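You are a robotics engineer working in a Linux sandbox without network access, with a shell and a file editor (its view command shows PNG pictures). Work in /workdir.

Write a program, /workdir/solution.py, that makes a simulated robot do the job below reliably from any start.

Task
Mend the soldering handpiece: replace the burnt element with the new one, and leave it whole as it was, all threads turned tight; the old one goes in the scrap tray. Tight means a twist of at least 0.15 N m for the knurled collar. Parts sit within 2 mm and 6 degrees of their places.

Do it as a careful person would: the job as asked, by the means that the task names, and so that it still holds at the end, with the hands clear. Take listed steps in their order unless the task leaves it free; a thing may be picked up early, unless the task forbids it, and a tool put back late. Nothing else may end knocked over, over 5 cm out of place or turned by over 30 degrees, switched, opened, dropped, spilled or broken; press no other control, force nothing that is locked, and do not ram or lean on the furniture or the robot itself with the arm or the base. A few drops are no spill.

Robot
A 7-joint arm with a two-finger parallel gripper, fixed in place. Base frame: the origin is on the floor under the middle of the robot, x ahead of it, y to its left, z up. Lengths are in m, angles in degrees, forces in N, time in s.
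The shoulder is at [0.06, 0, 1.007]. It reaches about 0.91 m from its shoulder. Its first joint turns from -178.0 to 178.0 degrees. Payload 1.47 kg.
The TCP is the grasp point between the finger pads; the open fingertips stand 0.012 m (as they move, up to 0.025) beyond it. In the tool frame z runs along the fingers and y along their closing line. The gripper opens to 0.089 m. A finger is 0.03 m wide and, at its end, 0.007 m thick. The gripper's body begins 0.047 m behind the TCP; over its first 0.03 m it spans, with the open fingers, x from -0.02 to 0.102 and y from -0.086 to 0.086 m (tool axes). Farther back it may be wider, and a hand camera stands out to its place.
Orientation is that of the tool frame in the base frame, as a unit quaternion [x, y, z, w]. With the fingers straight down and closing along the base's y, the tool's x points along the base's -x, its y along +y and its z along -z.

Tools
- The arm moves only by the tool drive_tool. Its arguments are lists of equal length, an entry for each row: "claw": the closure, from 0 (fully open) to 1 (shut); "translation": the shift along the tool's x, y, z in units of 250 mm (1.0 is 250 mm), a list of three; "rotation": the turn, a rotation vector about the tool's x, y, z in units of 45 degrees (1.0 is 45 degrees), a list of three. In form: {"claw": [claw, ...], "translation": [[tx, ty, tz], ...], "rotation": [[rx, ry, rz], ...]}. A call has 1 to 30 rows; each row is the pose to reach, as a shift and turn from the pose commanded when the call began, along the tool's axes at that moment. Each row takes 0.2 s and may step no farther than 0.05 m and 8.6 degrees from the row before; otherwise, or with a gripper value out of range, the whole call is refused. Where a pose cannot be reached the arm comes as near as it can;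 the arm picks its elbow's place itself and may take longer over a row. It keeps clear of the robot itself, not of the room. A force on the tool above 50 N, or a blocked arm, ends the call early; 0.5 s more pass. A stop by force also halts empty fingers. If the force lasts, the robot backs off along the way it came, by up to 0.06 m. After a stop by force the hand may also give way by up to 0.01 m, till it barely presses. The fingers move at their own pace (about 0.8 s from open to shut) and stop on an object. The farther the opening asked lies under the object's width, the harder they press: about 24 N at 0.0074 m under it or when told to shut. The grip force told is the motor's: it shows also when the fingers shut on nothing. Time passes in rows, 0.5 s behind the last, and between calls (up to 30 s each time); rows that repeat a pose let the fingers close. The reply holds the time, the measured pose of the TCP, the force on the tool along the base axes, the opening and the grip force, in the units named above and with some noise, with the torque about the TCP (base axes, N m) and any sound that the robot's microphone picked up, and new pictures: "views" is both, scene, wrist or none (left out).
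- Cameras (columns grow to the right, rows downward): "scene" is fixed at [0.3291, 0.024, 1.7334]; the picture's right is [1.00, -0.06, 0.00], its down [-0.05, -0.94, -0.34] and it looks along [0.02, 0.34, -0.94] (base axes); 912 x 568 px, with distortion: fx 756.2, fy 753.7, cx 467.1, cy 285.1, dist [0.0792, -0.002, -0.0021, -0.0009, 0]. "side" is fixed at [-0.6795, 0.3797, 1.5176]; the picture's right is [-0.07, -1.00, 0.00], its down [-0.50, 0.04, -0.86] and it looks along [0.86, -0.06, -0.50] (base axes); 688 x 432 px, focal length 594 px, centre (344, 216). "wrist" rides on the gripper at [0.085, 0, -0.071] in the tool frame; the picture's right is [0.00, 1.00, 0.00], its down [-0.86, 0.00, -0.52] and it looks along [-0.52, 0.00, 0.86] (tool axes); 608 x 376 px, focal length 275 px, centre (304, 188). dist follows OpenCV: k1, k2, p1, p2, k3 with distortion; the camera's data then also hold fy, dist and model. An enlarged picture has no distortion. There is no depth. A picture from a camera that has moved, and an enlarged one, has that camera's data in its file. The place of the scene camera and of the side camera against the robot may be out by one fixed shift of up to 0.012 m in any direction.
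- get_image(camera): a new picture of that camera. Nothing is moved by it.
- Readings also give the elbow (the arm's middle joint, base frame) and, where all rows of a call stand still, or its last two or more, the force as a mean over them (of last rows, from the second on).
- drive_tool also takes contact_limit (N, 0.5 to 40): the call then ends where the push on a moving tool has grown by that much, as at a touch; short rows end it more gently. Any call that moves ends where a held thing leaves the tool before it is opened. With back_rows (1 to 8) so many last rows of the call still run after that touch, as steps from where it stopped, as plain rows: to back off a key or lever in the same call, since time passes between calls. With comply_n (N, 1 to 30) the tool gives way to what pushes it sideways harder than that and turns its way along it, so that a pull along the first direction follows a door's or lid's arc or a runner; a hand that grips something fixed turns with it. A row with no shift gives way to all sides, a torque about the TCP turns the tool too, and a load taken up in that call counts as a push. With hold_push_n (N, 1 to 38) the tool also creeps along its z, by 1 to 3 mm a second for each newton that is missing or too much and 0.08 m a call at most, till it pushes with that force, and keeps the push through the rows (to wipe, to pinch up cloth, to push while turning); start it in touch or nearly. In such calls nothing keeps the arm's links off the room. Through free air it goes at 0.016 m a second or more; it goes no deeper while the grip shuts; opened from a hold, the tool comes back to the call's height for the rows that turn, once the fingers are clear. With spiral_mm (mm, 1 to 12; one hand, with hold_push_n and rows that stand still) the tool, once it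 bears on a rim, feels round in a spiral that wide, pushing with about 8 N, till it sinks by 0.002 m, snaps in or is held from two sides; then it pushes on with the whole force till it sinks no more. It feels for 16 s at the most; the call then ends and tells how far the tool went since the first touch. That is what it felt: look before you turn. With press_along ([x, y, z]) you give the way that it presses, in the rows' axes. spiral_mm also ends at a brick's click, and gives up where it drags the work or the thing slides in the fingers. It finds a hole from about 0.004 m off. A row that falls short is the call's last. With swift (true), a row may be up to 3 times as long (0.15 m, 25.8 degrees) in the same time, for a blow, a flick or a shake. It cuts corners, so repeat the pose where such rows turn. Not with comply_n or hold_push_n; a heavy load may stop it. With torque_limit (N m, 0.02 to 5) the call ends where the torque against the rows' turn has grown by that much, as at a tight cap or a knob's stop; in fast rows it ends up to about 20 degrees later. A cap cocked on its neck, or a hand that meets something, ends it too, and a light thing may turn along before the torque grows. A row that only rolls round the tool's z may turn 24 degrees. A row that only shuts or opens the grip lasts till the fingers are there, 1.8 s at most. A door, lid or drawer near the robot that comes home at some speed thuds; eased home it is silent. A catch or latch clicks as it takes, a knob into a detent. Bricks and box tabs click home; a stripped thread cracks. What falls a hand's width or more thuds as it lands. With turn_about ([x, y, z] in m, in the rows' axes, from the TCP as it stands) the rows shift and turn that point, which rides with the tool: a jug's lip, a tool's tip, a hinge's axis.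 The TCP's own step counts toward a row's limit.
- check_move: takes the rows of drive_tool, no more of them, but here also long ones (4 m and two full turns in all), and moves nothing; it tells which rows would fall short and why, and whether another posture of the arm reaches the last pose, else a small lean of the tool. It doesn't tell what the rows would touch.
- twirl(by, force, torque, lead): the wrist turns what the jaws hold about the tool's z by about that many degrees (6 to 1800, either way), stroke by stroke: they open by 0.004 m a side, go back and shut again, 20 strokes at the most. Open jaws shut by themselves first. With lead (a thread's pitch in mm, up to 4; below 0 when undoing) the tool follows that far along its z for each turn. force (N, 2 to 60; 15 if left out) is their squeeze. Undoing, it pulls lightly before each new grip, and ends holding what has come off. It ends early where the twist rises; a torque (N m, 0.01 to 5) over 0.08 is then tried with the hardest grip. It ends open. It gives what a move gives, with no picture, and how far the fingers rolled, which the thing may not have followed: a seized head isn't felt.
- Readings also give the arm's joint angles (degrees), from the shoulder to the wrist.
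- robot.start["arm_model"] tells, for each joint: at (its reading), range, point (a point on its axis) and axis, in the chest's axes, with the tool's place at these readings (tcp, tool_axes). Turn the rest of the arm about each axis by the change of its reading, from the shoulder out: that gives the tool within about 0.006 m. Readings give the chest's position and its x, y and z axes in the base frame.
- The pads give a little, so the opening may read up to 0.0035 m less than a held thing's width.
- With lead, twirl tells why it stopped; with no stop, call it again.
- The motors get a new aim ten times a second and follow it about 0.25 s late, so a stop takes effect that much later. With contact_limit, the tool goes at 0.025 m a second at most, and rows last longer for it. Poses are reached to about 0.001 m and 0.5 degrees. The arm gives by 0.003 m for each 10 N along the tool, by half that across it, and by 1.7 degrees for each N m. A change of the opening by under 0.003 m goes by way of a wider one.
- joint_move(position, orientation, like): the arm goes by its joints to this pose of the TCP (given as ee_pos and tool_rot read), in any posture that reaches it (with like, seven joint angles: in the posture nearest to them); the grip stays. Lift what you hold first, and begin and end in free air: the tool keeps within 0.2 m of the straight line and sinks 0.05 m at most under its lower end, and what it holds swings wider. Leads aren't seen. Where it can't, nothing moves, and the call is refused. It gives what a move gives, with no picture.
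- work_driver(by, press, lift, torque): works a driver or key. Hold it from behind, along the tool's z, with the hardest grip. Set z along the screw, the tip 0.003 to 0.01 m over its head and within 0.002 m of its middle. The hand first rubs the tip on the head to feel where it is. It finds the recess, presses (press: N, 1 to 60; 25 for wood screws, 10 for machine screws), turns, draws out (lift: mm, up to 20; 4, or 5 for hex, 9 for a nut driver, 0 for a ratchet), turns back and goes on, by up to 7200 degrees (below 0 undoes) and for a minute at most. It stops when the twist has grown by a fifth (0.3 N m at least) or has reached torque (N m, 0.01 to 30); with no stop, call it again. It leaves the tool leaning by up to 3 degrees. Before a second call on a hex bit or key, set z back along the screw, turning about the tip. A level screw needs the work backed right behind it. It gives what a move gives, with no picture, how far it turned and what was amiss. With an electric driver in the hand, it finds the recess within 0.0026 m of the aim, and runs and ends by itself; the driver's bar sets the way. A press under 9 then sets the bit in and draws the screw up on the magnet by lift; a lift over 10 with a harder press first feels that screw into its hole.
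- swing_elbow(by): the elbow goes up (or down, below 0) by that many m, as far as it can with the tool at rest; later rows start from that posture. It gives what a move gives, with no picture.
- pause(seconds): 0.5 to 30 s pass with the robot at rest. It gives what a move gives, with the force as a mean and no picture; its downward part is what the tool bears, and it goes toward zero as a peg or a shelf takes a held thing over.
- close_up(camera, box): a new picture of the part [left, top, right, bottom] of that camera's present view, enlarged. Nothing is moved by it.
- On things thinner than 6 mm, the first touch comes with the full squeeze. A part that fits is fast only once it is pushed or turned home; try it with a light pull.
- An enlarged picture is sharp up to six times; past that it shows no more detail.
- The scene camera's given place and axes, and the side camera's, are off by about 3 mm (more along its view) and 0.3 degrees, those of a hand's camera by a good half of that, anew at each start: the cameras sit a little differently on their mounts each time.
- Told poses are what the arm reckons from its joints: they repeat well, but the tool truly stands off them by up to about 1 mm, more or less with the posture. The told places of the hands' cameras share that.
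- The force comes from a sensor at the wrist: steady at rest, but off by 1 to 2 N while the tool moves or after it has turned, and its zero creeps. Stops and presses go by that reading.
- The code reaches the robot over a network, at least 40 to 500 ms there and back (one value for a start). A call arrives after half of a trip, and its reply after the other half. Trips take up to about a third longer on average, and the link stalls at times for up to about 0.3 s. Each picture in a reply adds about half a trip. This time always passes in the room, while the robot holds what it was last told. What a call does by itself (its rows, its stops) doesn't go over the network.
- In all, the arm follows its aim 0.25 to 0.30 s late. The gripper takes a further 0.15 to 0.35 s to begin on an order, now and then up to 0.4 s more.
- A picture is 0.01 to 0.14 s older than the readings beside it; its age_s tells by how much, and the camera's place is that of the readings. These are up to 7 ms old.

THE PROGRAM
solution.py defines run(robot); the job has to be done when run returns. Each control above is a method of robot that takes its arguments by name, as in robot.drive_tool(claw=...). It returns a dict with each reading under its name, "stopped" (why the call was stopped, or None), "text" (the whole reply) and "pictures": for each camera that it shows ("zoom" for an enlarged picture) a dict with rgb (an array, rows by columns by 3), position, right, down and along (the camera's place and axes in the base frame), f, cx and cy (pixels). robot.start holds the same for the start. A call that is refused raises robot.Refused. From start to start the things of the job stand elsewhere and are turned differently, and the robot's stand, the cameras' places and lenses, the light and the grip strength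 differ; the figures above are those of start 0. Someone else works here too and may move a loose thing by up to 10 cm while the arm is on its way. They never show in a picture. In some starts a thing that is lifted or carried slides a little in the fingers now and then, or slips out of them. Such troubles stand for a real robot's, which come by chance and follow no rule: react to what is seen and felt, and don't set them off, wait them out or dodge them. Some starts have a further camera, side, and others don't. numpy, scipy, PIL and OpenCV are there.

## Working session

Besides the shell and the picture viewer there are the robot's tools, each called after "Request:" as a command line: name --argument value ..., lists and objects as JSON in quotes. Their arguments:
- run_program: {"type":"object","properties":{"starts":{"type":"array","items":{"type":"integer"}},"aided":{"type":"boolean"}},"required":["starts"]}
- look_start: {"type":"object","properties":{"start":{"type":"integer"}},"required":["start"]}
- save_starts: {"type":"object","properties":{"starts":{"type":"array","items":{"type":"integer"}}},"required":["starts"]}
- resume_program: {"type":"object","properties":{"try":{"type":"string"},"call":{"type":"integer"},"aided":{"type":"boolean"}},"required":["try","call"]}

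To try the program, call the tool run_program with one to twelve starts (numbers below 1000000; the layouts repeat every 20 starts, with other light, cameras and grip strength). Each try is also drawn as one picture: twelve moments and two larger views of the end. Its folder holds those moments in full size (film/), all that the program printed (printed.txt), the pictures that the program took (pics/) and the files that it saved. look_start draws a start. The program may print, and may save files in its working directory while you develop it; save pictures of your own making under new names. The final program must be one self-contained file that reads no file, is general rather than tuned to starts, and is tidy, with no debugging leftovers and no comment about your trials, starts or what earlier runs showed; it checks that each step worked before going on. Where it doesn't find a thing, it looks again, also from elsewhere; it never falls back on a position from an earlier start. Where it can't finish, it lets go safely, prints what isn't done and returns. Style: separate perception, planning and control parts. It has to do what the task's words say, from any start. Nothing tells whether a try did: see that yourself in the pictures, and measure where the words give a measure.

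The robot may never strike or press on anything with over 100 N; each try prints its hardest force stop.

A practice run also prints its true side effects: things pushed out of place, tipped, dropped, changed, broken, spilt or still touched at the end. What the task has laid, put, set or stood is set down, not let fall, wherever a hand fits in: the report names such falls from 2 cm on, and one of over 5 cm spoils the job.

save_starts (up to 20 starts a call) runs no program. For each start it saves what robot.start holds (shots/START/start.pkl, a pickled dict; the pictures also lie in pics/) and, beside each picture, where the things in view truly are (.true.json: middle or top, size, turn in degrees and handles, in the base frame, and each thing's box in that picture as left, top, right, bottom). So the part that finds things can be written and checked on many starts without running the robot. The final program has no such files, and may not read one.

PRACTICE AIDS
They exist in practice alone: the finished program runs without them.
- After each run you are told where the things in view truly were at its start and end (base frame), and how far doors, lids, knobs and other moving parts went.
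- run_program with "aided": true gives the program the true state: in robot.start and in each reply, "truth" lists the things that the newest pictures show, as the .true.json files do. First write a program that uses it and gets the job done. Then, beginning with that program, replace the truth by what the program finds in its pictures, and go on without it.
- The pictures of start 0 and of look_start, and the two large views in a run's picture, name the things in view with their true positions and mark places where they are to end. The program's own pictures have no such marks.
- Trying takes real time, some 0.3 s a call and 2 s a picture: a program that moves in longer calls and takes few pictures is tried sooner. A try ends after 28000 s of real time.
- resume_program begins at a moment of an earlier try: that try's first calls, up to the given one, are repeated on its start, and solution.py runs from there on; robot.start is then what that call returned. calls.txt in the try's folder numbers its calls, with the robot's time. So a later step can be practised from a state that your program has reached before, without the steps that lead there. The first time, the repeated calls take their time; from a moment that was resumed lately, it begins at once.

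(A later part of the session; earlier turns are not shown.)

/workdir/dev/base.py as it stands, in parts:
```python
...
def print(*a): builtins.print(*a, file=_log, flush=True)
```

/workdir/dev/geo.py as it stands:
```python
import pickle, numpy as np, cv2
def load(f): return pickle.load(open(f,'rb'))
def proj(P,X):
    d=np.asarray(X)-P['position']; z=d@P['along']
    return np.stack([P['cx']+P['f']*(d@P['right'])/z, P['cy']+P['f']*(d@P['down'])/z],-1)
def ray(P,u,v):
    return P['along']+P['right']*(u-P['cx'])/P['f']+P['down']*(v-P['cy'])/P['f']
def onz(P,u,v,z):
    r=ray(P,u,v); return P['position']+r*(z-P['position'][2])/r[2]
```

```bash
cd /workdir && cat dev/e6.py && cat dev/t1.py && cat dev/e9.py
```

```text
class Lost(Exception): pass
def run(robot):
    a = Arm(robot)
    try: go(robot, a)
    except Lost:
        robot.pause(seconds=2)
        a.watch = ('collar', 'barrel', 'bit', 'element')
        a.tip(at(a.cp, 1.02), w=0.08); a.pic('lost0'); a.pic('lost1', 'scene')
def go(robot, a):
    K = T(robot.start)
    take0 = a.take
    def take(o):
        take0(o)
        if 'heard' in o['text'] or (o['stopped'] and 'as much as was asked' not in o['stopped'] and 'torque' not in o['stopped']): a.say('!!')
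        if o['stopped'] and ('left' in o['stopped'] or 'slip' in o['stopped']) or (a.claw == 1 and o['width'] < 0.002): a.say('LOST'); raise Lost
        return o
    a.take = take
    pic0 = a.pic
    def pic(name, *args, **kw):
        P = pic0(name, *args, **kw)
        for t in P['truth']:
            k = 'centre' if 'centre' in t else 'top'
            if t['name'] in K and ('rest' in t['name'] or 'scrap' in t['name'] or 'remote' in t['name'] or 'tuner' in t['name']) and np.linalg.norm(np.array(t[k]) - K[t['name']][k]) > 0.0015: print('MOVED', K[t['name']], t)
            K[t['name']] = t
        return P
    a.pic = pic
    def held(tag, name, h):
        a.zoom(tag, a.p + a.R @ TIP - UP * h * 0.5, 70)
        t = K[name]; d = np.array(t['centre']) - UP * t['size'][2] / 2 - (a.p + a.R @ TIP - UP * h)
        print('HELD', tag, np.round(d * 1000), t['tilt'], 'SLID' if np.abs(d).max() > 0.0025 or t['tilt'] > 2 else '')
    H = np.array(K['knurled collar']['centre']); r = radial(H)
    a.watch = ()
    a.tip(at(H, 1.03) - 0.12 * at(H, 0) / np.linalg.norm(H[:2]), tool_frame(r + 80, -15))
    a.tip(at(H, 1.03) - 0.12 * at(H, 0) / np.linalg.norm(H[:2]), tool_frame(r, -35), hold=2); a.pic('over')
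    def pegs():
        E = np.array(K['new element']['centre']); y = math.radians(K['new element']['yaw'] + 90)
        u = np.array([math.cos(y), math.sin(y), 0])
        if 'black peg rest' in K:
            y = math.radians(K['black peg rest']['yaw'] + 90); u = np.array([math.cos(y), math.sin(y), 0]); E = np.array(K['black peg rest']['centre']) - 0.08 * u
        return [E + u * 0.16 / 3 * i for i in range(4)]
    N, d = [], []
    for y in (45, -45):
        a.tip(at(H, 0.96), tool_frame(r + y, -12), w=0.035, hold=2); a.zoom('hp%d' % y, at(H, 0.87), 90)
        a.tip(at(H, 0.885)); a.grip(0); N.append(a.R[:2, 1]); d.append(a.R[:, 1] @ at(a.p + a.R @ TIP, 0)); a.grip(0.035); a.tip(at(H, 0.96))
    H2 = np.linalg.solve(N, d); print('touch', H2 - H[:2]); H = at(H2, 0)
    peg = pegs(); C = (peg[0] + peg[3]) / 2
    a.tip(at(C, 0.96), tool_frame(radial(C) + 60, -25), w=0.08, hold=2); a.pic('rest'); peg = pegs()
    a.tip(at(H, 0.96), tool_frame(r - 70, -30), w=0.042)
    a.tip(at(H, 0.847), contact_limit=3); a.say('down')
    for k in range(16):
        a.grip(0)
        a.turn(H, 140, dz=0.00058)
        if k > 8:
            a.move(a.cp + UP * 0.003, hold=2)
            if (a.cp - a.p)[2] < 0.001: break
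            a.move(a.cp - UP * 0.003)
        a.grip(0.04)
        a.turn(H, -140)
    a.say('free%d' % k)
    a.tip(at(H, 0.96)); held('c0', 'knurled collar', 0.002)
    a.tip(at(peg[3], 0.96), tool_frame(radial(peg[3]), -30)); a.pic('c1'); peg = pegs(); a.tip(at(peg[3], 0.79), hold=2); held('c2', 'knurled collar', 0.002)
    a.tip(at(peg[3], 0.75), contact_limit=3, step=0.002); a.say('park')
    a.grip(0.042); a.tip(at(peg[3], 0.96))
    for name, zg, foot, i in (('steel barrel', 0.89, 0.852, 2), ('copper soldering bit', 0.90, 0.882, 1)):
        h = zg - foot; n = name[:3]
        a.tip(at(H, 0.96), tool_frame(r + 30, -12), w=0.03, hold=2); a.zoom(n + '0', at(H, 0.88), 80)
        a.tip(at(H, zg), contact_limit=4); a.grip(0)
        a.tip(at(H, 0.95 + h), hold=1); held(n + '1', name, h)
        a.tip(at(peg[i], 0.95 + h), tool_frame(radial(peg[i]) + 45, -12), hold=2); a.pic(n + '2'); peg = pegs(); P = peg[i]
        a.tip(at(P, 0.785 + h), hold=2); held(n + '3', name, h); a.pic(n + '3f')
        a.tip(at(P, 0.745 + h), contact_limit=3, step=0.002); a.say('park')
        a.grip(0.03); a.tip(at(P, 0.96))
    a.tip(at(H, 0.95), tool_frame(r + 120, 40), w=0.025, hold=2); a.zoom('old0', at(H, 0.88), 80)
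    a.tip(at(H, 0.885), contact_limit=3); a.grip(0)
    a.tip(at(H, 0.905), contact_limit=20); a.tip(at(H, 0.96), hold=1); held('old1', 'burnt element', 0.045)
    S = K['scrap']['top']; a.tip(at(S, 0.96), tool_frame(radial(S), -35), hold=2); a.pic('old2')
    S = K['scrap']['top']; sy = radial(S) + (K['scrap']['yaw'] + 90 - radial(S) + 90) % 180 - 90
    a.tip(at(S, 0.96), tool_frame(sy, -35)); a.tip(at(S, 0.79), contact_limit=5); a.pic('old3')
    a.tip(at(S, 0.745), contact_limit=2, step=0.002); a.say('lay'); a.grip(0.025); a.tip(at(S, 0.96), hold=1); a.pic('old4')
    for name, zg, foot, i, entry in (('new element', 0.885, 0.84, 0, 0.852), ('copper soldering bit', 0.90, 0.882, 1, 0.91), ('steel barrel', 0.89, 0.852, 2, 0.938)):
        h = zg - foot; n = name[:3]; P = peg[i]
        a.tip(at(P, 0.96), tool_frame(radial(P) + 45, -12), w=0.03, hold=1); a.pic(n + '4'); peg = pegs(); P = K[name]['centre']
        a.tip(at(P, 0.84), hold=2); a.zoom(n + '5', at(P, .79), 80); print(K[name]['centre'], K[name]['tilt'], peg[i]); P = K[name]['centre']
        a.tip(at(P, 0.752 + h), contact_limit=4); a.grip(0)
        a.tip(at(P, 0.95 + h)); a.tip(at(H, 0.95 + h), tool_frame(r + 30, -12)); a.tip(at(H, entry + 0.012 + h), hold=2)
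        held(n + '6', name, h)
        a.tip(at(H, zg - 0.003), contact_limit=4, step=0.002); a.say('seat')
        a.grip(0.03); a.tip(at(H, 0.96), hold=1); a.zoom(n + '7', at(H, 0.88), 80)
    P = peg[3]; R = tool_frame(radial(P), -30); off = R @ [0.005, 0, 0]
    a.tip(at(P, 0.96) + off, R, w=0.045); a.tip(at(P, 0.82) + off, hold=2); a.zoom('c3', at(P, .76), 70); P = K['knurled collar']['centre']
    a.tip(at(P, 0.78) + off)
    a.tip(at(P, 0.7575) + off, contact_limit=3); a.grip(0); a.say('grip collar')
    a.tip(at(P, 0.96) + off)
    R = tool_frame(r + 70, -30); off = R @ [0.005, 0, 0]
    a.tip(at(H, 0.96) + off, R, hold=2); held('c4', 'knurled collar', 0.008)
    a.tip(at(H, 0.845) + off, contact_limit=3); a.say('collar on')
    for k in range(14):
        if k: a.grip(0)
        a.turn(H, -140, dz=-0.00058 - (0.001 if k == 0 else 0), torque_limit=0.2)
        if a.o['stopped'] or k < 2: a.say('turn%d' % k)
        if a.o['stopped']: break
        a.grip(0.04)
        a.turn(H, 140, dz=-0.002 if k == 0 else 0)
    a.take(robot.pause(seconds=0.5)); a.say('held')
    a.grip(0.04)
    a.move(a.cp + UP * 0.12); a.zoom('end', at(H, .87), 80)
exec(open('/workdir/dev/tl.py').read())
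ims=[]
def stack(H,parts): return Thing([(HANDLE,np.zeros(3))]+[(p.shape,UP*p.seat) for p in parts],Pose(H),UP*.14)
R='runs/007_start%s/'%sys.argv[1]
v=oldview(R+'hp45.pkl',.035); H=at_height(v.truth['knurled collar']['centre'],.74)
t0=time.time(); t,s=fit([v],stack(H,[COLLAR,BARREL,BIT]),shifts(EX*.006,EY*.006,UP*.006)); print(time.time()-t0,(t.pose.p-H)*1000,s)
ims.append(overlay(v,[t],'%.2f'%s))
mount=v.tool.R.T@(H-t.pose.p); print(mount*1000)
v=oldview(R+'rest.pkl',.08,mount); c=v.truth['black peg rest']
rest=Thing([(PLATE,np.zeros(3))]+list(zip(PEGS,PEG_PLACES)),Pose(at_height(c['centre'],.74),turn(UP,c['yaw']+90)))
t,s=fit([v],rest,shifts(EX*.01,EY*.01)+turns(5,UP)); print((t.pose.p-rest.pose.p)*1000,s); ims.append(overlay(v,[t,Thing(HOLDER,Pose(H,turn(UP,45)))],'%.2f'%s))
for n,part,w in (('c2',COLLAR,.0272),('c3',COLLAR,.045),('ste3',BARREL,.0144),('ste5',BARREL,.03),('cop3',BIT,.01),('cop5',BIT,.03),('new6',NEW,.006),('new5',NEW,.03),('old0',OLD,.025),('old1',OLD,.006)):
    v=oldview(R+n+'.pkl',w,mount); c=np.array(v.truth[TN[part]]['centre'])
    th=part.at(Pose(c-UP*part.length/2))
    t,s=fit([v],th,shifts(EX*.004,EY*.004,UP*.004)+turns(4,EX,EY),[rest,stack(H,[])]); print(n,(t.centre-c)*1000,round(angle_between(t.pose.axis,UP),1),round(s,2)); ims.append(overlay(v,[t],n+' %.2f'%s,[rest,stack(H,[])]))
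montage(ims)
def run(robot):
    a = Arm(robot); a.watch = ()
    X = np.array([0.15, 0.5, 1.0])
    for n, yaw, w in (('a', 98, 0.03), ('b', 8, 0.006), ('c', 8, 0.045)):
        a.tip(X, tool_frame(yaw), w=w, hold=6); a.side(n, X + [0, 0, 0.15], 190)
    a.tip([0.36, 0.26, 0.95], tool_frame(45), w=0.0)
    a.tip([0.36, 0.26, 0.85], tool_frame(45))
    for w in (0, 0.03, 0.0887):
        a.grip(w); print(a.o['width']); a.pic('f%d' % (w * 1000), box=[304 - 60 - w * 1400, 200, 304 + 60 + w * 1400, 300])
```

View /workdir/start0/pics/000_scene.png

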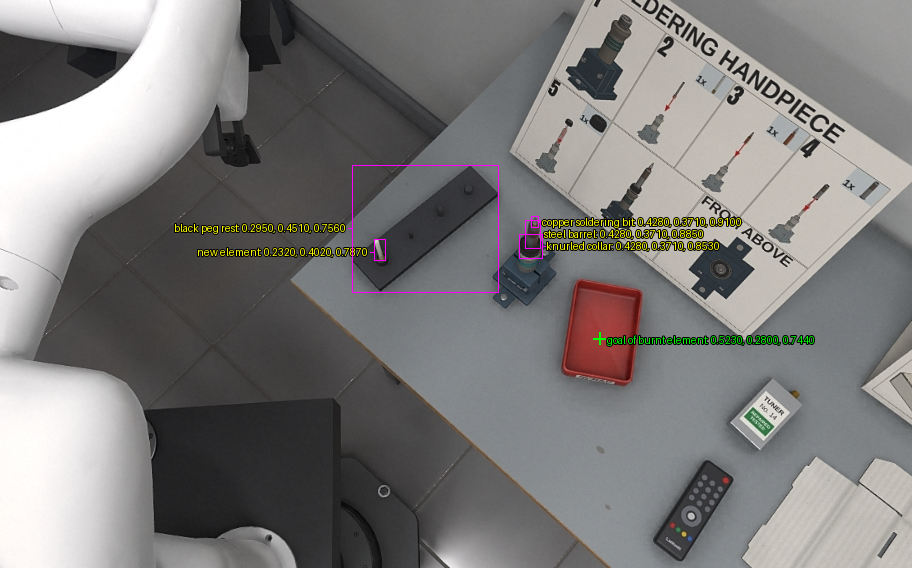

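View /workdir/m.png

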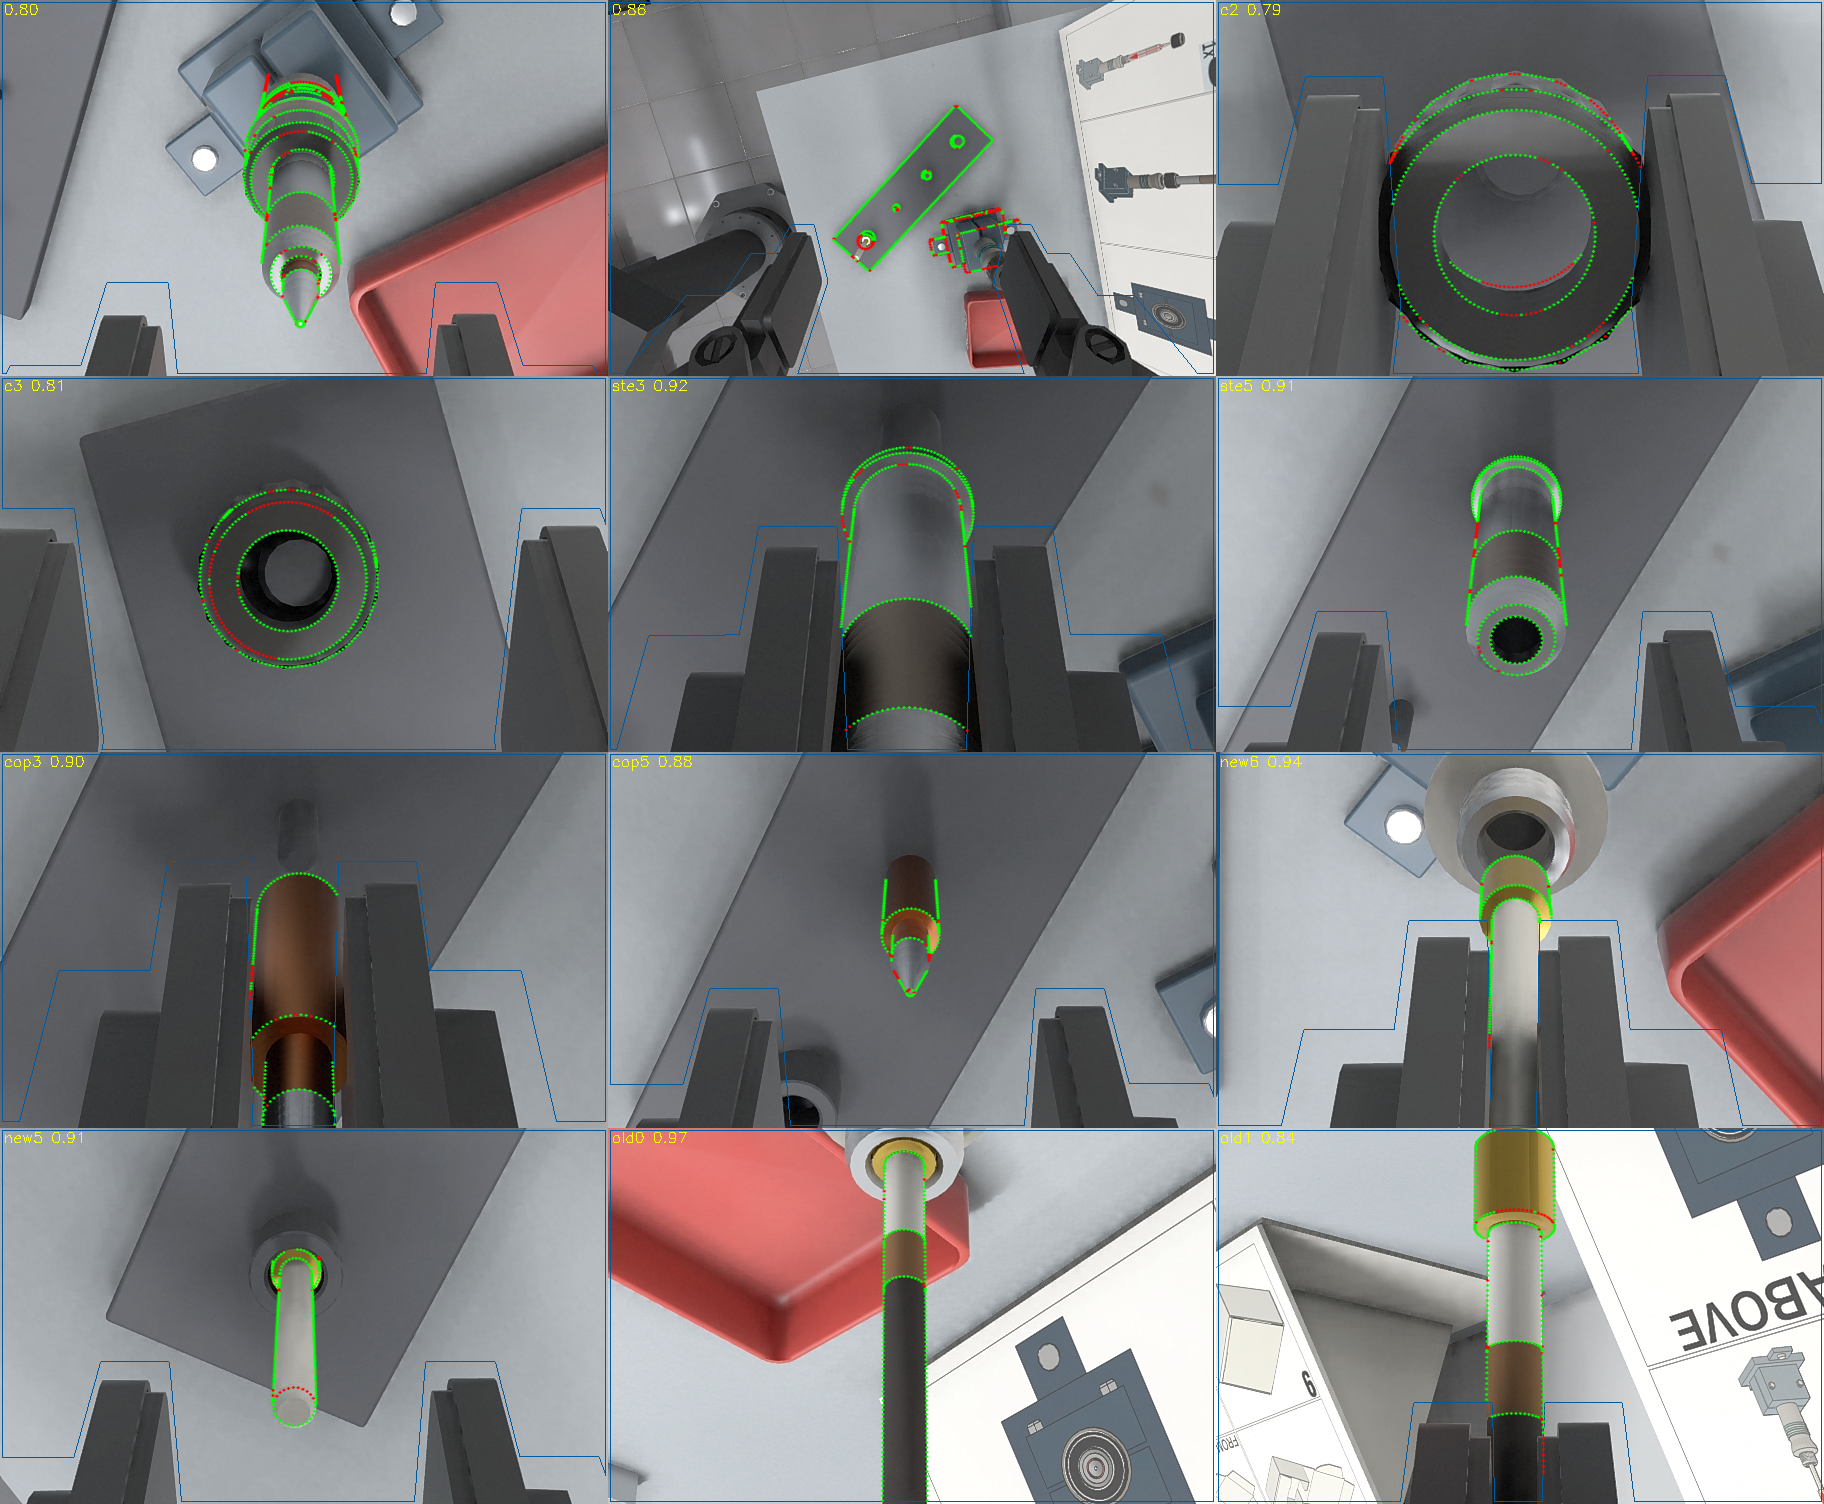

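```bash
cd /workdir && cat dev/mont.py dev/rect.py dev/rect2.py; cat shots/0/pics/*scene*.true.json | head -c 3500; ls shots/0 shots/0/pics; python3 - <<'E'
import pickle
s=pickle.load(open('shots/0/start.pkl','rb'))
print({k:(v if k not in('pictures','text') else '...') for k,v in s.items()})
print({k:{a:(b if a!='rgb' else b.shape) for a,b in v.items()} for k,v in s['pictures'].items()})
E
```

```text
import sys,pickle,cv2,numpy as np,os
out,cols=sys.argv[1],int(sys.argv[2]); sc=float(os.environ.get('SC',1))
ims=[]
for f in sys.argv[3:]:
    im=pickle.load(open(f,'rb'))['rgb'][:,:,::-1].copy() if f.endswith('pkl') else cv2.imread(f)
    im=cv2.resize(im,(int(608*sc),int(376*sc)),interpolation=cv2.INTER_AREA if sc<=1 else cv2.INTER_CUBIC)
    g=float(os.environ.get('G',1)); im=(255*(im/255.)**g).astype(np.uint8)
    cv2.putText(im,'/'.join(f.split('/')[-2:])[-32:],(3,14),0,.45,(0,255,255),1); ims.append(im)
while len(ims)%cols: ims.append(ims[0]*0)
cv2.imwrite(out,np.vstack([np.hstack(ims[i:i+cols]) for i in range(0,len(ims),cols)]))
import sys; sys.path.insert(0,'dev')
from geo import *
H=np.array([0.4284,0.3708,0]); ims=[]
for n,z0,z1 in (('old800',.735,.845),('old840',.80,.87),('new870',.845,.915),('bit915',.875,.945),('bar870',.84,.91),('bar915',.875,.945)):
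    P=load(f'runs/009_start0/{n}.pkl'); e=P['right']*[1,1,0]; e/=np.linalg.norm(e)
    s=(z1-z0)/840; W=380 if n[:3]=='old' else 260
    zz,xx=np.meshgrid(z1-np.arange(840)*s,(np.arange(W)-W/2)*s,indexing='ij')
    uv=proj(P,H+xx[...,None]*e+zz[...,None]*[0,0,1]).astype(np.float32)
    im=cv2.remap(P['rgb'][:,:,::-1],uv[...,0]-.5,uv[...,1]-.5,cv2.INTER_CUBIC); im=(255*(im/255.)**.7).astype(np.uint8)
    for z in np.arange(z0,z1+1e-6,.005):
        v=int(round((z1-z)/s)); cv2.line(im,(0,v),(40,v),(0,255,255),1); cv2.line(im,(W//2-3,v),(W//2+3,v),(0,255,255),1); cv2.putText(im,'%d'%round(z*1000),(0,v-2),0,.4,(0,0,255),1)
    for x in np.arange(-.02,.0201,.005):
        u=int(round(W/2+x/s))
        for v in range(0,840,60): cv2.line(im,(u,v-3),(u,v+3),(0,255,0),1)
    ims.append(im)
cv2.imwrite('m.png',np.hstack(ims))
import sys; sys.path.insert(0,'dev')
from geo import *
ims=[]
for n,ax in (('a',0),('b',1),('c',1)):
    P=load(f'runs/010_start0/{n}.pkl'); p,R=P['ee']; s=.0005; W=560
    zz,xx=np.meshgrid(-.34+np.arange(760)*s,(np.arange(W)-W/2)*s,indexing='ij')
    uv=proj(P,p+xx[...,None]*R[:,ax]+zz[...,None]*R[:,2]).astype(np.float32)
    im=cv2.remap(P['rgb'][:,:,::-1],uv[...,0]-.5,uv[...,1]-.5,cv2.INTER_CUBIC); im=(255*(im/255.)**.7).astype(np.uint8)
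    for z in np.arange(-.34,.04,.02):
        v=int(round((z+.34)/s)); cv2.putText(im,'%d'%round(z*1000),(0,v+3),0,.4,(0,0,255),1)
        for x in np.arange(-.12,.121,.02): cv2.circle(im,(int(round(W/2+x/s)),v),1 if abs(x)>.001 else 2,(0,200,0),-1)
    ims.append(im)
cv2.imwrite('m.png',np.hstack(ims))
{"time_s": 0.0, "things": [{"name": "copper soldering bit", "centre": [0.428, 0.371, 0.91], "size": [0.01, 0.01, 0.056], "yaw": -45.0, "tilt": 0, "foot_top_z": [0.882, 0.938], "box": [531, 216, 538, 227]}, {"name": "steel barrel", "centre": [0.428, 0.371, 0.885], "size": [0.018, 0.018, 0.066], "yaw": -45.0, "tilt": 0, "foot_top_z": [0.852, 0.918], "box": [525, 220, 540, 248]}, {"name": "new element", "centre": [0.232, 0.402, 0.787], "size": [0.009, 0.009, 0.07], "yaw": -52.0, "tilt": 0, "foot_top_z": [0.752, 0.822], "box": [374, 239, 385, 260]}, {"name": "knurled collar", "centre": [0.428, 0.371, 0.853], "size": [0.028, 0.028, 0.016], "yaw": -45.0, "tilt": 0, "foot_top_z": [0.845, 0.861], "box": [519, 234, 542, 258]}, {"name": "scrap", "top": [0.523, 0.28, 0.744], "size": [0.084, 0.124], "yaw": -14.0}, {"name": "black peg rest", "centre": [0.295, 0.451, 0.756], "size": [0.06, 0.22, 0.032], "yaw": -52.0, "tilt": 0, "foot_top_z": [0.74, 0.772], "box": [352, 165, 498, 292]}]}shots/0:
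pics
start.pkl

shots/0/pics:
000_scene.json
000_scene.png
000_scene.true.json
000_side.json
000_side.png
000_side.true.json
000_wrist.json
000_wrist.png
000_wrist.true.json
{'stopped': None, 'text': '...', 'time_s': 0.0, 'ee_pos': [0.1476, 0.4091, 1.13], 'tool_rot': [0.0, 1.0, 0.0, -0.001], 'contact_force': [0.0, 0.0, 0.0], 'moment': [0.0, 0.0, 0.0], 'width': 0.0887, 'finger_force': 0.1, 'joint angles': [77.1, -10.3, 0.6, 101.2, 0.3, 89.2, -102.3], 'elbow': [0.0589, -0.001, 1.305], 'chest position': [-0.0001, 0.0, 1.0069], 'chest axes': [[1.0, 0.0, 0.0], [0.0, 1.0, 0.0], [0.0, 0.0, 1.0]], 'pictures': '...', 'arm_model': {'at': [77.09, -10.35, 0.63, 101.23, 0.25, 89.17, -102.33], 'range': [[-175.0, 175.0], [-116.0, 118.0], [-175.0, 175.0], [-3.0, 181.0], [-175.0, 175.0], [-95.0, 178.0], [-175.0, 175.0]], 'point': [[0.06, 0.0, 0.0], [0.06, 0.0, 0.0], [0.0482, -0.0513, 0.2882], [0.0592, -0.0008, 0.2977], [0.1322, 0.335, 0.3699], [0.1322, 0.335, 0.3699], [0.1482, 0.4092, 0.2728]], 'axis': [[0.0, 0.0, 1.0], [-0.9747, 0.2234, 0.0], [-0.0401, -0.1751, 0.9837], [-0.9771, 0.2128, -0.002], [0.2129, 0.977, -0.0154], [-0.9771, 0.2129, 0.0024], [-0.0026, -0.0003, -1.0]], 'slides': [False, False, False, False, False, False, False], 'tcp': [0.1478, 0.4091, 0.123], 'tool_axes': [[-1.0, -0.0006, 0.0026], [-0.0006, 1.0, -0.0003], [-0.0026, -0.0003, -1.0]]}}
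{'scene': {'position': array([0.3291, 0.024 , 1.7334]), 'right': array([ 0.9983, -0.0577,  0.    ]), 'down': array([-0.0543, -0.9396, -0.338 ]), 'along': array([ 0.0195,  0.3374, -0.9411]), 'f': 756.2, 'cx': 467.1, 'cy': 285.1, 'fy': 753.7, 'dist': array([ 0.0792, -0.002 , -0.0021, -0.0009,  0.    ]), 'model': 'radial', 'age_s': 0.098, 'rgb': (568, 912, 3)}, 'wrist': {'position': array([0.0634, 0.4091, 1.2009]), 'right': array([1.1e-03, 1.0e+00, 8.0e-04]), 'down': array([ 0.8572, -0.0013,  0.515 ]), 'along': array([ 0.515 ,  0.    , -0.8572]), 'f': 274.6, 'cx': 304.0, 'cy': 188.0, 'age_s': 0.111, 'rgb': (376, 608, 3)}, 'side': {'position': array([-0.6795,  0.3797,  1.5176]), 'right': array([-0.0698, -0.9976,  0.    ]), 'down': array([-0.5035,  0.0352, -0.8633]), 'along': array([ 0.8612, -0.0602, -0.5047]), 'f': 593.5, 'cx': 344.0, 'cy': 216.0, 'age_s': 0.089, 'rgb': (432, 688, 3)}}
```

```bash
cd /workdir && SC=0.6 python3 dev/mont.py m0.png 5 $(for i in $(seq 0 19); do echo shots/$i/pics/000_scene.png; done) && SC=0.6 python3 dev/mont.py m1.png 5 $(for i in $(seq 0 19); do echo shots/$i/pics/000_wrist.png; done) && SC=0.75 python3 dev/mont.py m.png 4 runs/007_start*/over.pkl && python3 - <<'E'
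import pickle,json,numpy as np
for i in range(20):
    s=pickle.load(open(f'shots/{i}/start.pkl','rb'))
    T={}
    for c in('scene','side','wrist'):
        for t in json.load(open(f'shots/{i}/pics/000_{c}.true.json'))['things']: T[t['name']]=t
    g=lambda n,k:(T[n][k][:2],T[n]['yaw']) if n in T else None
    print(i,s['ee_pos'],g('knurled collar','centre'),g('black peg rest','centre'),g('scrap','top'),np.round(s['pictures']['scene']['position'],2),s['chest position'])
E
```

```text
0 [0.1476, 0.4091, 1.13] ([0.428, 0.371], -45.0) ([0.295, 0.451], -52.0) ([0.523, 0.28], -14.0) [0.33 0.02 1.73] [-0.0001, 0.0, 1.0069]
1 [0.381, 0.2628, 1.1511] ([0.428, 0.442], -45.0) None ([0.462, 0.295], -46.0) [0.16 0.34 1.72] [0.0001, 0.0, 1.0069]
2 [0.2066, 0.351, 1.165] ([0.463, 0.477], -45.0) None ([0.494, 0.376], -47.0) [0.41 0.11 1.73] [0.0, -0.0, 1.0071]
3 [0.3768, 0.1068, 1.0989] ([0.463, 0.548], -45.0) None ([0.567, 0.481], -55.0) [0.09 0.09 2.04] [0.0, 0.0001, 1.0072]
4 [0.3482, 0.2238, 1.1154] ([0.286, 0.442], -45.0) None ([0.412, 0.361], -67.0) [0.   0.2  2.06] [0.0001, -0.0001, 1.0071]
5 [0.3746, 0.133, 1.0966] ([0.357, 0.513], -45.0) None ([0.484, 0.441], -60.0) [0.17 0.27 1.76] [0.0001, 0.0, 1.0069]
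6 [0.244, 0.2839, 1.0936] ([0.392, 0.548], -45.0) None ([0.512, 0.417], -73.0) [0.07 0.36 1.72] [0.0, -0.0, 1.0071]
7 [0.2468, 0.3522, 1.152] ([0.428, 0.442], -45.0) ([0.282, 0.505], -29.0) ([0.541, 0.306], -115.0) [0.33 0.15 1.74] [-0.0, -0.0001, 1.007]
8 [0.4125, 0.0907, 1.1385] ([0.357, 0.442], -45.0) None ([0.424, 0.289], -60.0) [0.06 0.12 2.07] [0.0002, 0.0002, 1.0068]
9 [0.3111, 0.3428, 1.1623] ([0.428, 0.371], -45.0) ([0.257, 0.417], -52.0) ([0.343, 0.306], -153.0) [0.31 0.02 1.75] [-0.0, -0.0001, 1.0069]
10 [0.4269, 0.2851, 1.1374] ([0.357, 0.371], -45.0) None ([0.406, 0.247], -44.0) [-0.    0.18  1.7 ] [0.0001, -0.0002, 1.0069]
11 [0.1063, 0.4501, 1.1484] ([0.428, 0.442], -45.0) ([0.294, 0.463], -42.0) ([0.43, 0.275], -81.0) [0.36 0.11 1.72] [0.0, -0.0, 1.007]
12 [0.385, 0.0696, 1.1635] ([0.428, 0.513], -45.0) None ([0.526, 0.436], -67.0) [0.42 0.13 1.72] [-0.0001, -0.0001, 1.0071]
13 [-0.0002, 0.5085, 1.1091] ([0.392, 0.477], -45.0) None ([0.506, 0.404], -32.0) [0.21 0.17 1.76] [0.0001, -0.0002, 1.007]
14 [0.3521, 0.0947, 1.1375] ([0.357, 0.513], -45.0) None ([0.371, 0.344], -37.0) [0.13 0.23 1.73] [0.0, 0.0001, 1.0067]
15 [0.4462, 0.2459, 1.0722] ([0.499, 0.442], -45.0) ([0.416, 0.489], -43.0) ([0.576, 0.378], -14.0) [0.19 0.32 1.7 ] [-0.0002, -0.0001, 1.007]
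16 [0.0638, 0.4926, 1.1522] ([0.357, 0.513], -45.0) ([0.189, 0.56], -61.0) ([0.461, 0.383], -133.0) [0.28 0.24 1.75] [0.0001, 0.0, 1.007]
17 [0.1691, 0.4657, 1.1226] ([0.392, 0.407], -45.0) ([0.239, 0.455], -72.0) ([0.396, 0.258], -30.0) [0.16 0.27 1.76] [-0.0001, 0.0, 1.0072]
18 [0.248, 0.3733, 1.1575] ([0.322, 0.477], -45.0) ([0.198, 0.539], -41.0) ([0.343, 0.333], -45.0) [0.03 0.4  1.73] [-0.0001, 0.0001, 1.007]
19 [0.2504, 0.4619, 1.0861] ([0.286, 0.442], -45.0) ([0.111, 0.506], -56.0) ([0.178, 0.359], 155.0) [0.08 0.21 1.76] [0.0001, -0.0001, 1.0071]
```

View /workdir/m0.png

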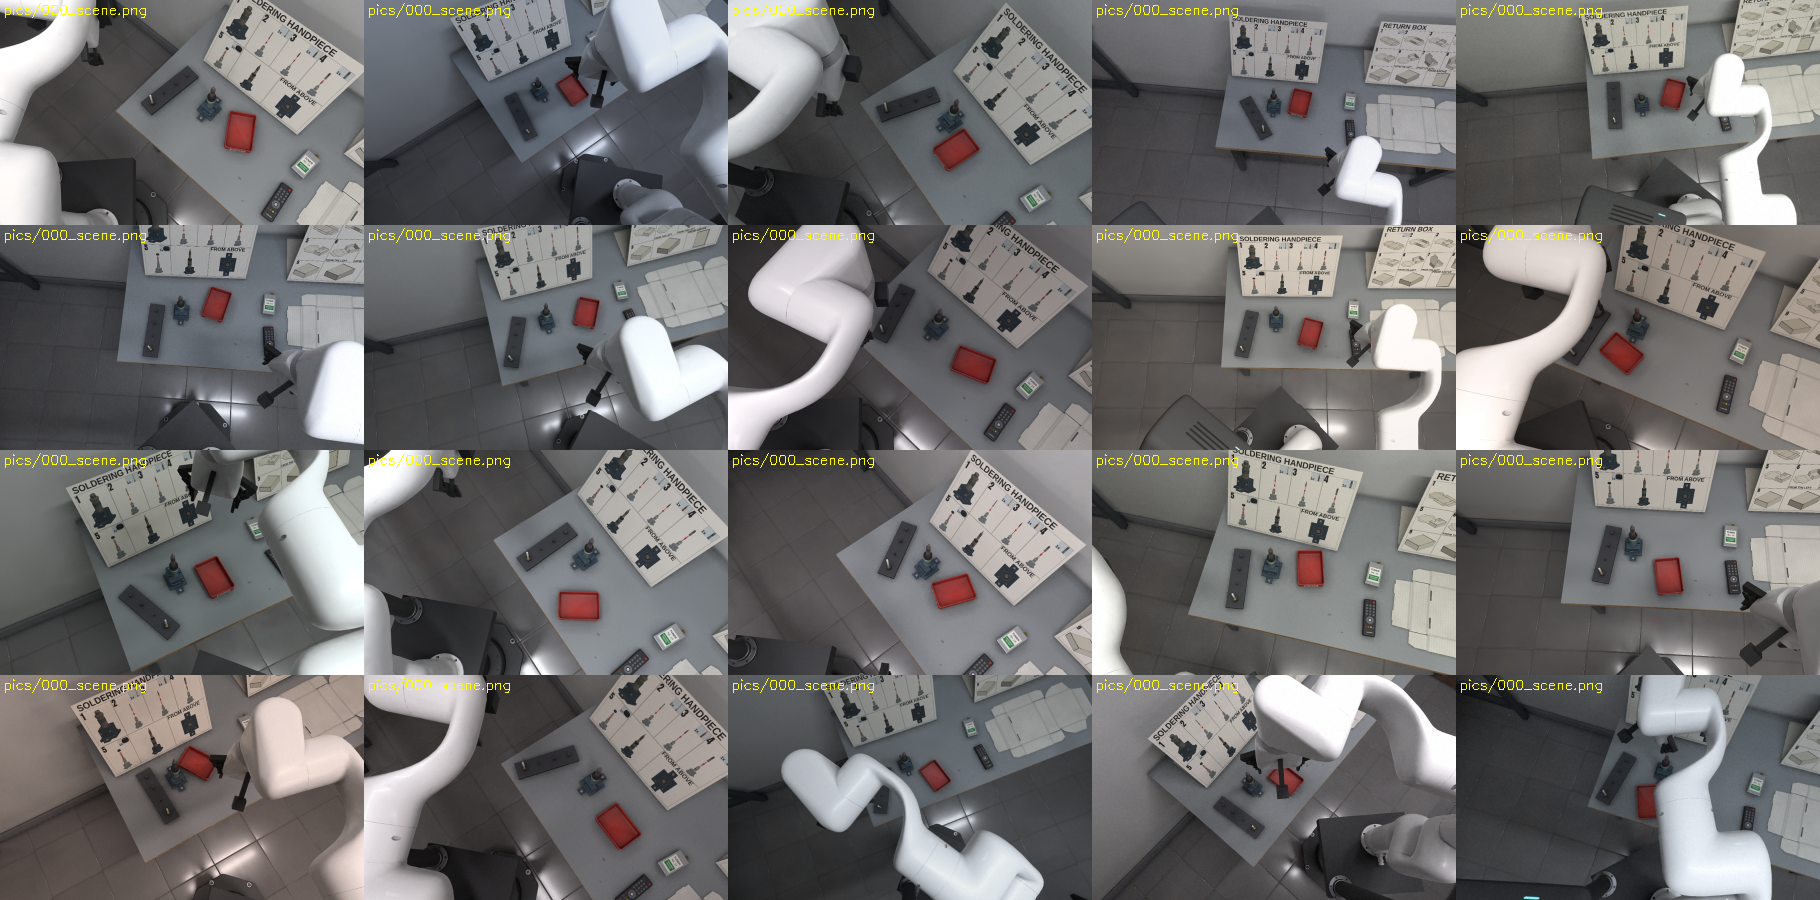

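View /workdir/m1.png

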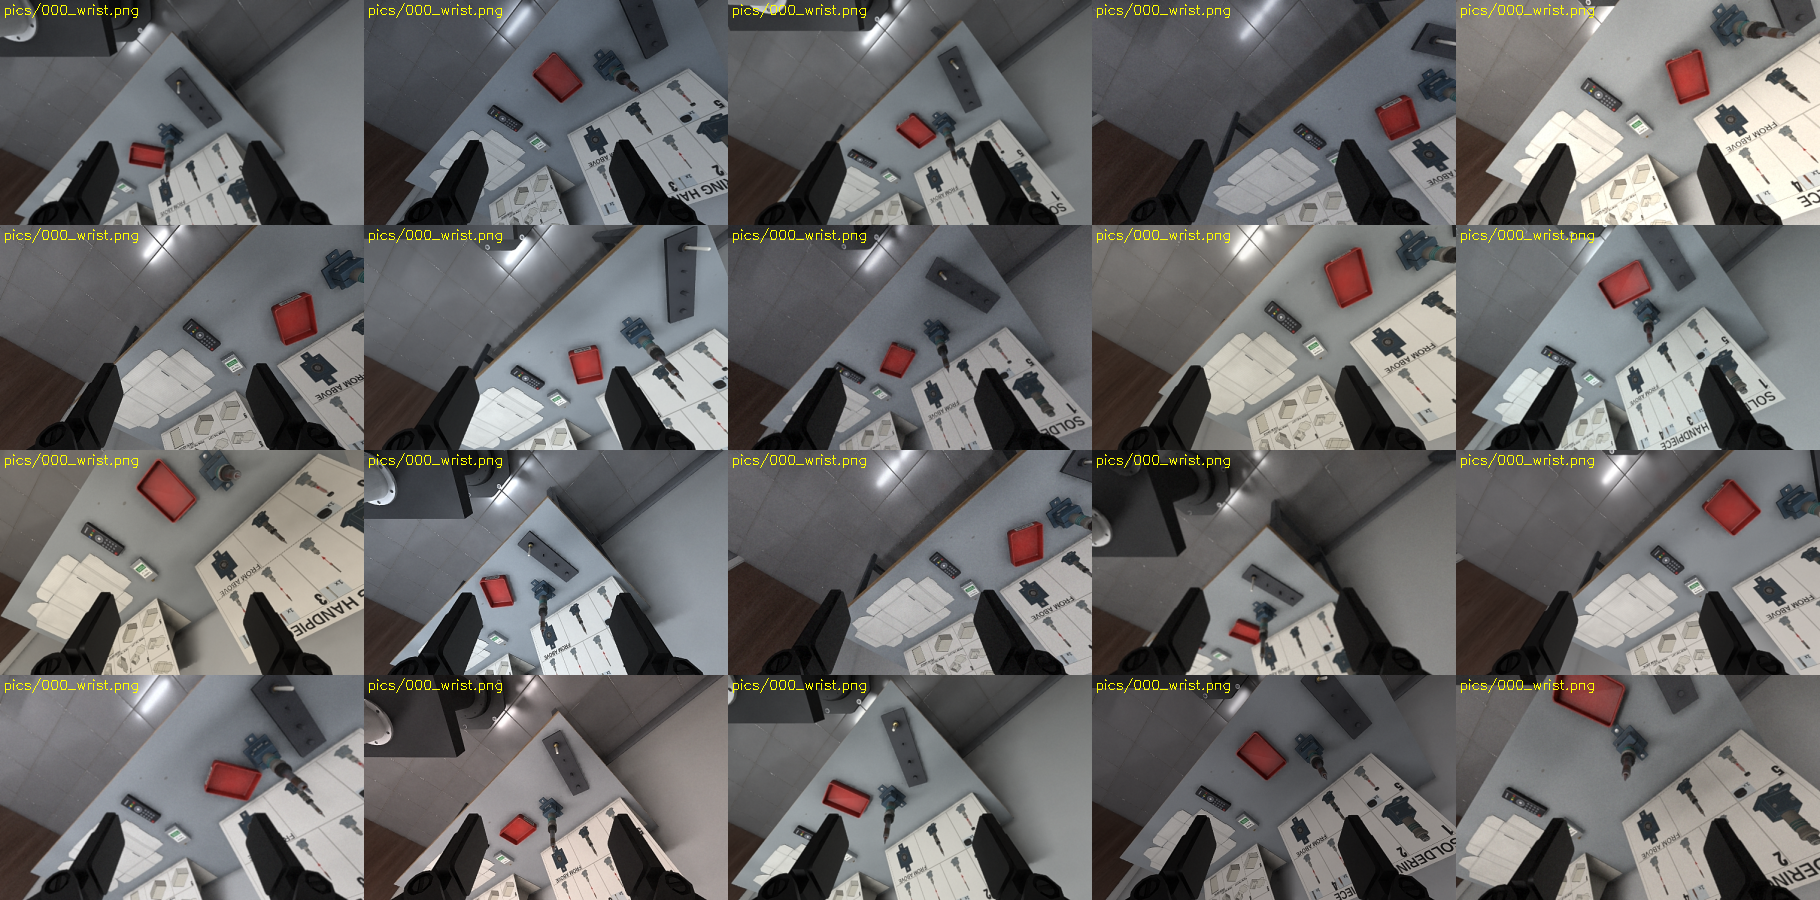

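View /workdir/m.png

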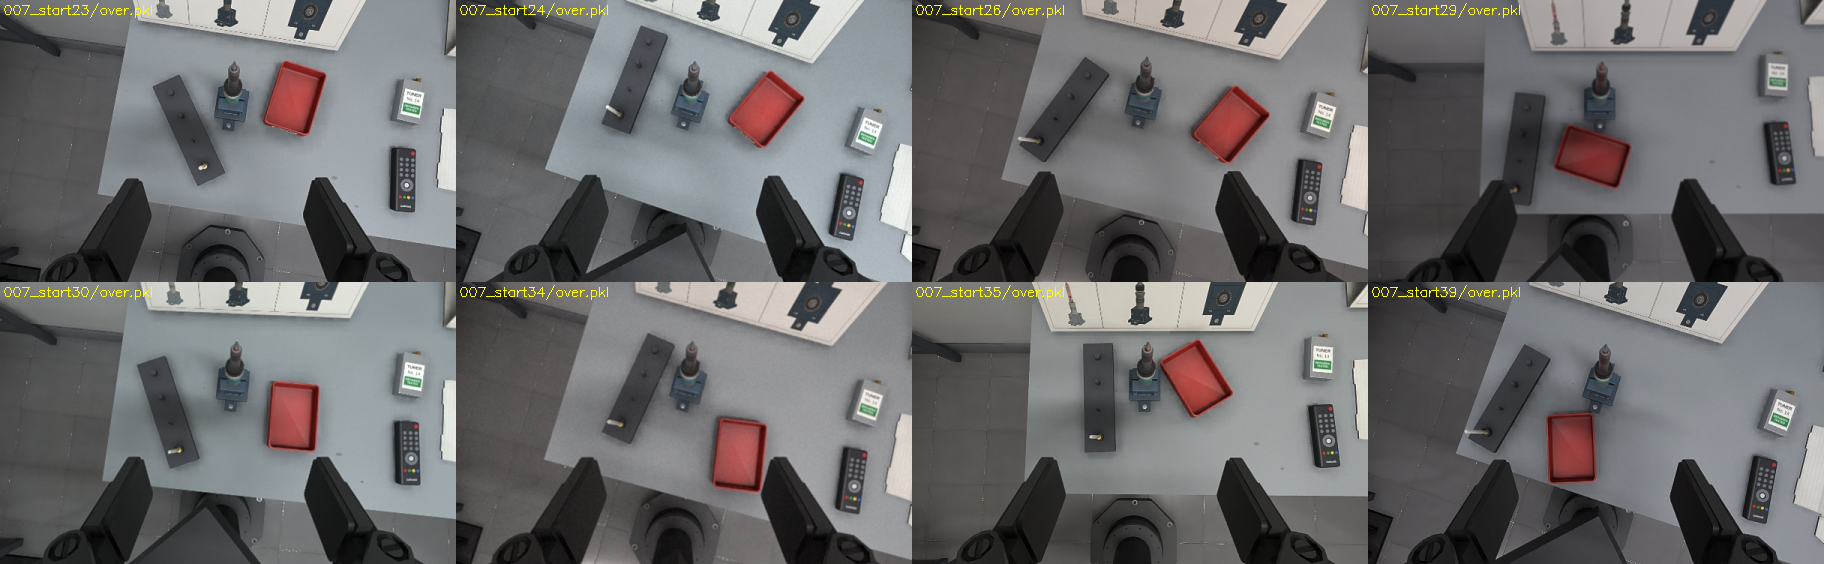

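```bash
cd /workdir && cat dev/e7.py && cat runs/008_start23/log.txt | cut -c1-220 | head -70; grep -h "free\|LOST\|SLID\|!!" runs/007_start*/log.txt | cut -c1-200 | head -60; sed -n 1,6p runs/007_start23/calls.txt | cut -c1-400
```

```text
def run(robot):
    a = Arm(robot); H = np.array([0.4632, 0.5479, 0]); r = radial(H)
    print(robot.start['text'])
    def tw():
        o = a.o; F = np.array(o['contact_force']); return round(o['moment'][2] + np.cross(a.p - H, F)[2], 3)
    a.grip(0); a.turn(H, -50); print('0', tw())
    for k in range(40):
        a.turn(H, -2.5); t1 = tw(); a.take(robot.pause(seconds=0.5)); print(52.5 + k * 2.5, t1, tw(), a.o.get('heard', ''), a.o['width'])
        if k % 8 == 7: a.side('s', at(H, .86))
    print(a.o)
    a.grip(0.04); print('open', tw())
    a.move(a.cp + UP * 0.12)
    a.tip(at(H, 1.0), tool_frame(r + 30, -12)); a.say('a')
    a.tip(at(H, 0.97)); a.say('down')
    a.take(robot.pause(seconds=0.5)); a.say('pause')
    a.take(robot.pause(seconds=2)); a.say('pause')
    for d in ([.0003, 0, 0],) * 4 + ([-.0003, 0, 0],) * 4 + ([0, 0, -.002],) * 3 + ([0, 0, .002],) * 3 + ([0, -.0005, -.002],) * 3:
        p = a.p; a.move(a.cp + d); print(d, np.round((a.p - p) * 1000, 1), np.round((a.p - a.cp) * 1000, 1))
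    for k in range(3):
        p = a.p; a.move(a.cp - UP * 0.005, contact_limit=3, step=0.001); print('guarded', np.round((a.p - p) * 1000, 1), np.round((a.p - a.cp) * 1000, 1))
time_s: 453.9
ee_pos: [0.4676, 0.5407, 0.8718]
tool_rot: [0.456, 0.851, 0.123, -0.229]
contact_force: [-0.3, -0.2, 0.3]
moment: [0.01, -0.04, -0.03]
width: 0.0403
finger_force: 0.1
joint angles: [15.8, 50.6, 43.4, 78.1, -3.3, 53.8, -77.1]
elbow: [0.2918, 0.1028, 1.1629]
joints allow a turn about the tool's z of: [270.0, -120.0]
chest position: [-0.0001, -0.0, 1.0072]
chest axes: [[1.0, -0.0001, 0.0], [0.0001, 1.0, 0.0], [0.0, 0.0, 1.0]]
0 0.225
52.5 0.292 0.181  0.0281
55.0 0.292 0.09  0.0281
57.5 0.191 0.07  0.0281
60.0 0.127 0.062  0.0281
62.5 0.153 0.063  0.0281
65.0 0.152 0.002  0.0275
67.5 0.108 0.056  0.0275
70.0 0.009 -0.066  0.0275
   pic s knurl [0.463, 0.548, 0.853] y35 t0
72.5 0.121 0.028  0.0272
75.0 0.252 0.146  0.0272
77.5 0.305 0.136  0.0272
80.0 0.304 0.215  0.0272
82.5 0.4 0.215  0.0272
85.0 0.302 0.189  0.0275
87.5 0.328 0.155  0.0275
90.0 0.236 0.088  0.0281
   pic s knurl [0.463, 0.548, 0.853] y30 t0
92.5 0.276 0.085  0.0281
95.0 0.207 0.151  0.0281
97.5 0.188 0.074  0.0281
100.0 0.112 0.038  0.0281
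102.5 0.076 0.096  0.0275
105.0 0.06 -0.092  0.0275
107.5 0.092 0.028  0.0272
110.0 0.203 0.095  0.0272
   pic s knurl [0.463, 0.548, 0.853] y29 t0
112.5 0.278 0.218  0.0272
115.0 0.314 0.204  0.0272
117.5 0.358 0.197  0.0275
120.0 0.326 0.174  0.0275
122.5 0.315 0.123  0.0281
125.0 0.275 0.159  0.0281
127.5 0.236 0.201  0.0281
130.0 0.229 0.087  0.0281
   pic s knurl [0.463, 0.548, 0.853] y26 t0
132.5 0.215 0.143  0.0281
135.0 0.155 0.066  0.0275
137.5 0.054 0.046  0.0275
140.0 0.072 0.018  0.0272
142.5 0.18 0.078  0.0272
145.0 0.329 0.005  0.0272
147.5 0.269 0.153  0.0272
150.0 0.333 0.248  0.0275
   pic s knurl [0.463, 0.548, 0.853] y25 t0
{'stopped': None, 'text': 'time_s: 540.1\nee_pos: [0.4537, 0.5524, 0.8712]\ntool_rot: [0.94, -0.216, 0.255, 0.064]\ncontact_force: [-2.4, -5.0, 1.8]\nmean force: [-0.67, -3.78, 0.54]\nmoment: [-0.12, -0.08, 0.19]\nwidth:
open -0.022
a z 1.0004 err [-1.4  0.5  0.4] F [-0.2, -0.2, -0.6] Mz -0.01 w 0.0403 0.1
down z 0.9704 err [-1.1  1.3  0.4] F [-0.3, -0.2, -0.4] Mz -0.01 w 0.0403 0.0
pause z 0.9699 err [-1.7  0.9 -0.1] F [-0.1, 0.2, -0.3] Mz -0.01 w 0.0403 0.1
pause z 0.9699 err [-1.8  0.9 -0.1] F [-0.2, 0.3, -0.1] Mz -0.02 w 0.0403 0.1
[0.0003, 0, 0] [0.  0.1 0. ] [-2.1  1.  -0.1]
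[0.0003, 0, 0] [ 1.1  0.4 -0.2] [-1.3  1.4 -0.3]
[0.0003, 0, 0] [-0.1  0.   0.2] [-1.7  1.4 -0.1]
[0.0003, 0, 0] [0. 0. 0.] [-2.   1.4 -0.1]
[-0.0003, 0, 0] [0. 0. 0.] [-1.7  1.4 -0.1]
[-0.0003, 0, 0] [0. 0. 0.] [-1.4  1.4 -0.1]
1 2.1 s drive_tool
2 5.3 s drive_tool
3 5.4 s get_image
4 8.0 s drive_tool
5 8.1 s close_up
6 9.4 s drive_toolgrep: runs/007_start*/log.txt: No such file or directory
```

```bash
cd /workdir && ls runs/009_start0 runs/007_start26 | tr '\n' ' '; python3 dev/rect.py
```

```text
runs/007_start26: c0.pkl c1.pkl c2.pkl calls.txt cop0.pkl cop1.pkl cop2.pkl cop3.pkl cop3f.pkl cop4.pkl cop5.pkl cop6.pkl cop7.pkl film film.png hp-45.pkl hp45.pkl lost0.pkl lost1.pkl new4.pkl new5.pkl new6.pkl new7.pkl old0.pkl old1.pkl old2.pkl old3.pkl old4.pkl over.pkl pics printed.txt rest.pkl solution.py ste0.pkl ste1.pkl ste2.pkl ste3.pkl ste3f.pkl ste4.pkl ste5.pkl  runs/009_start0: bar870.pkl bar915.pkl bit870.pkl bit915.pkl calls.txt film film.png log.txt new870.pkl new915.pkl old800.pkl old840.pkl old880.pkl pics printed.txt solution.py x.pkl 
```

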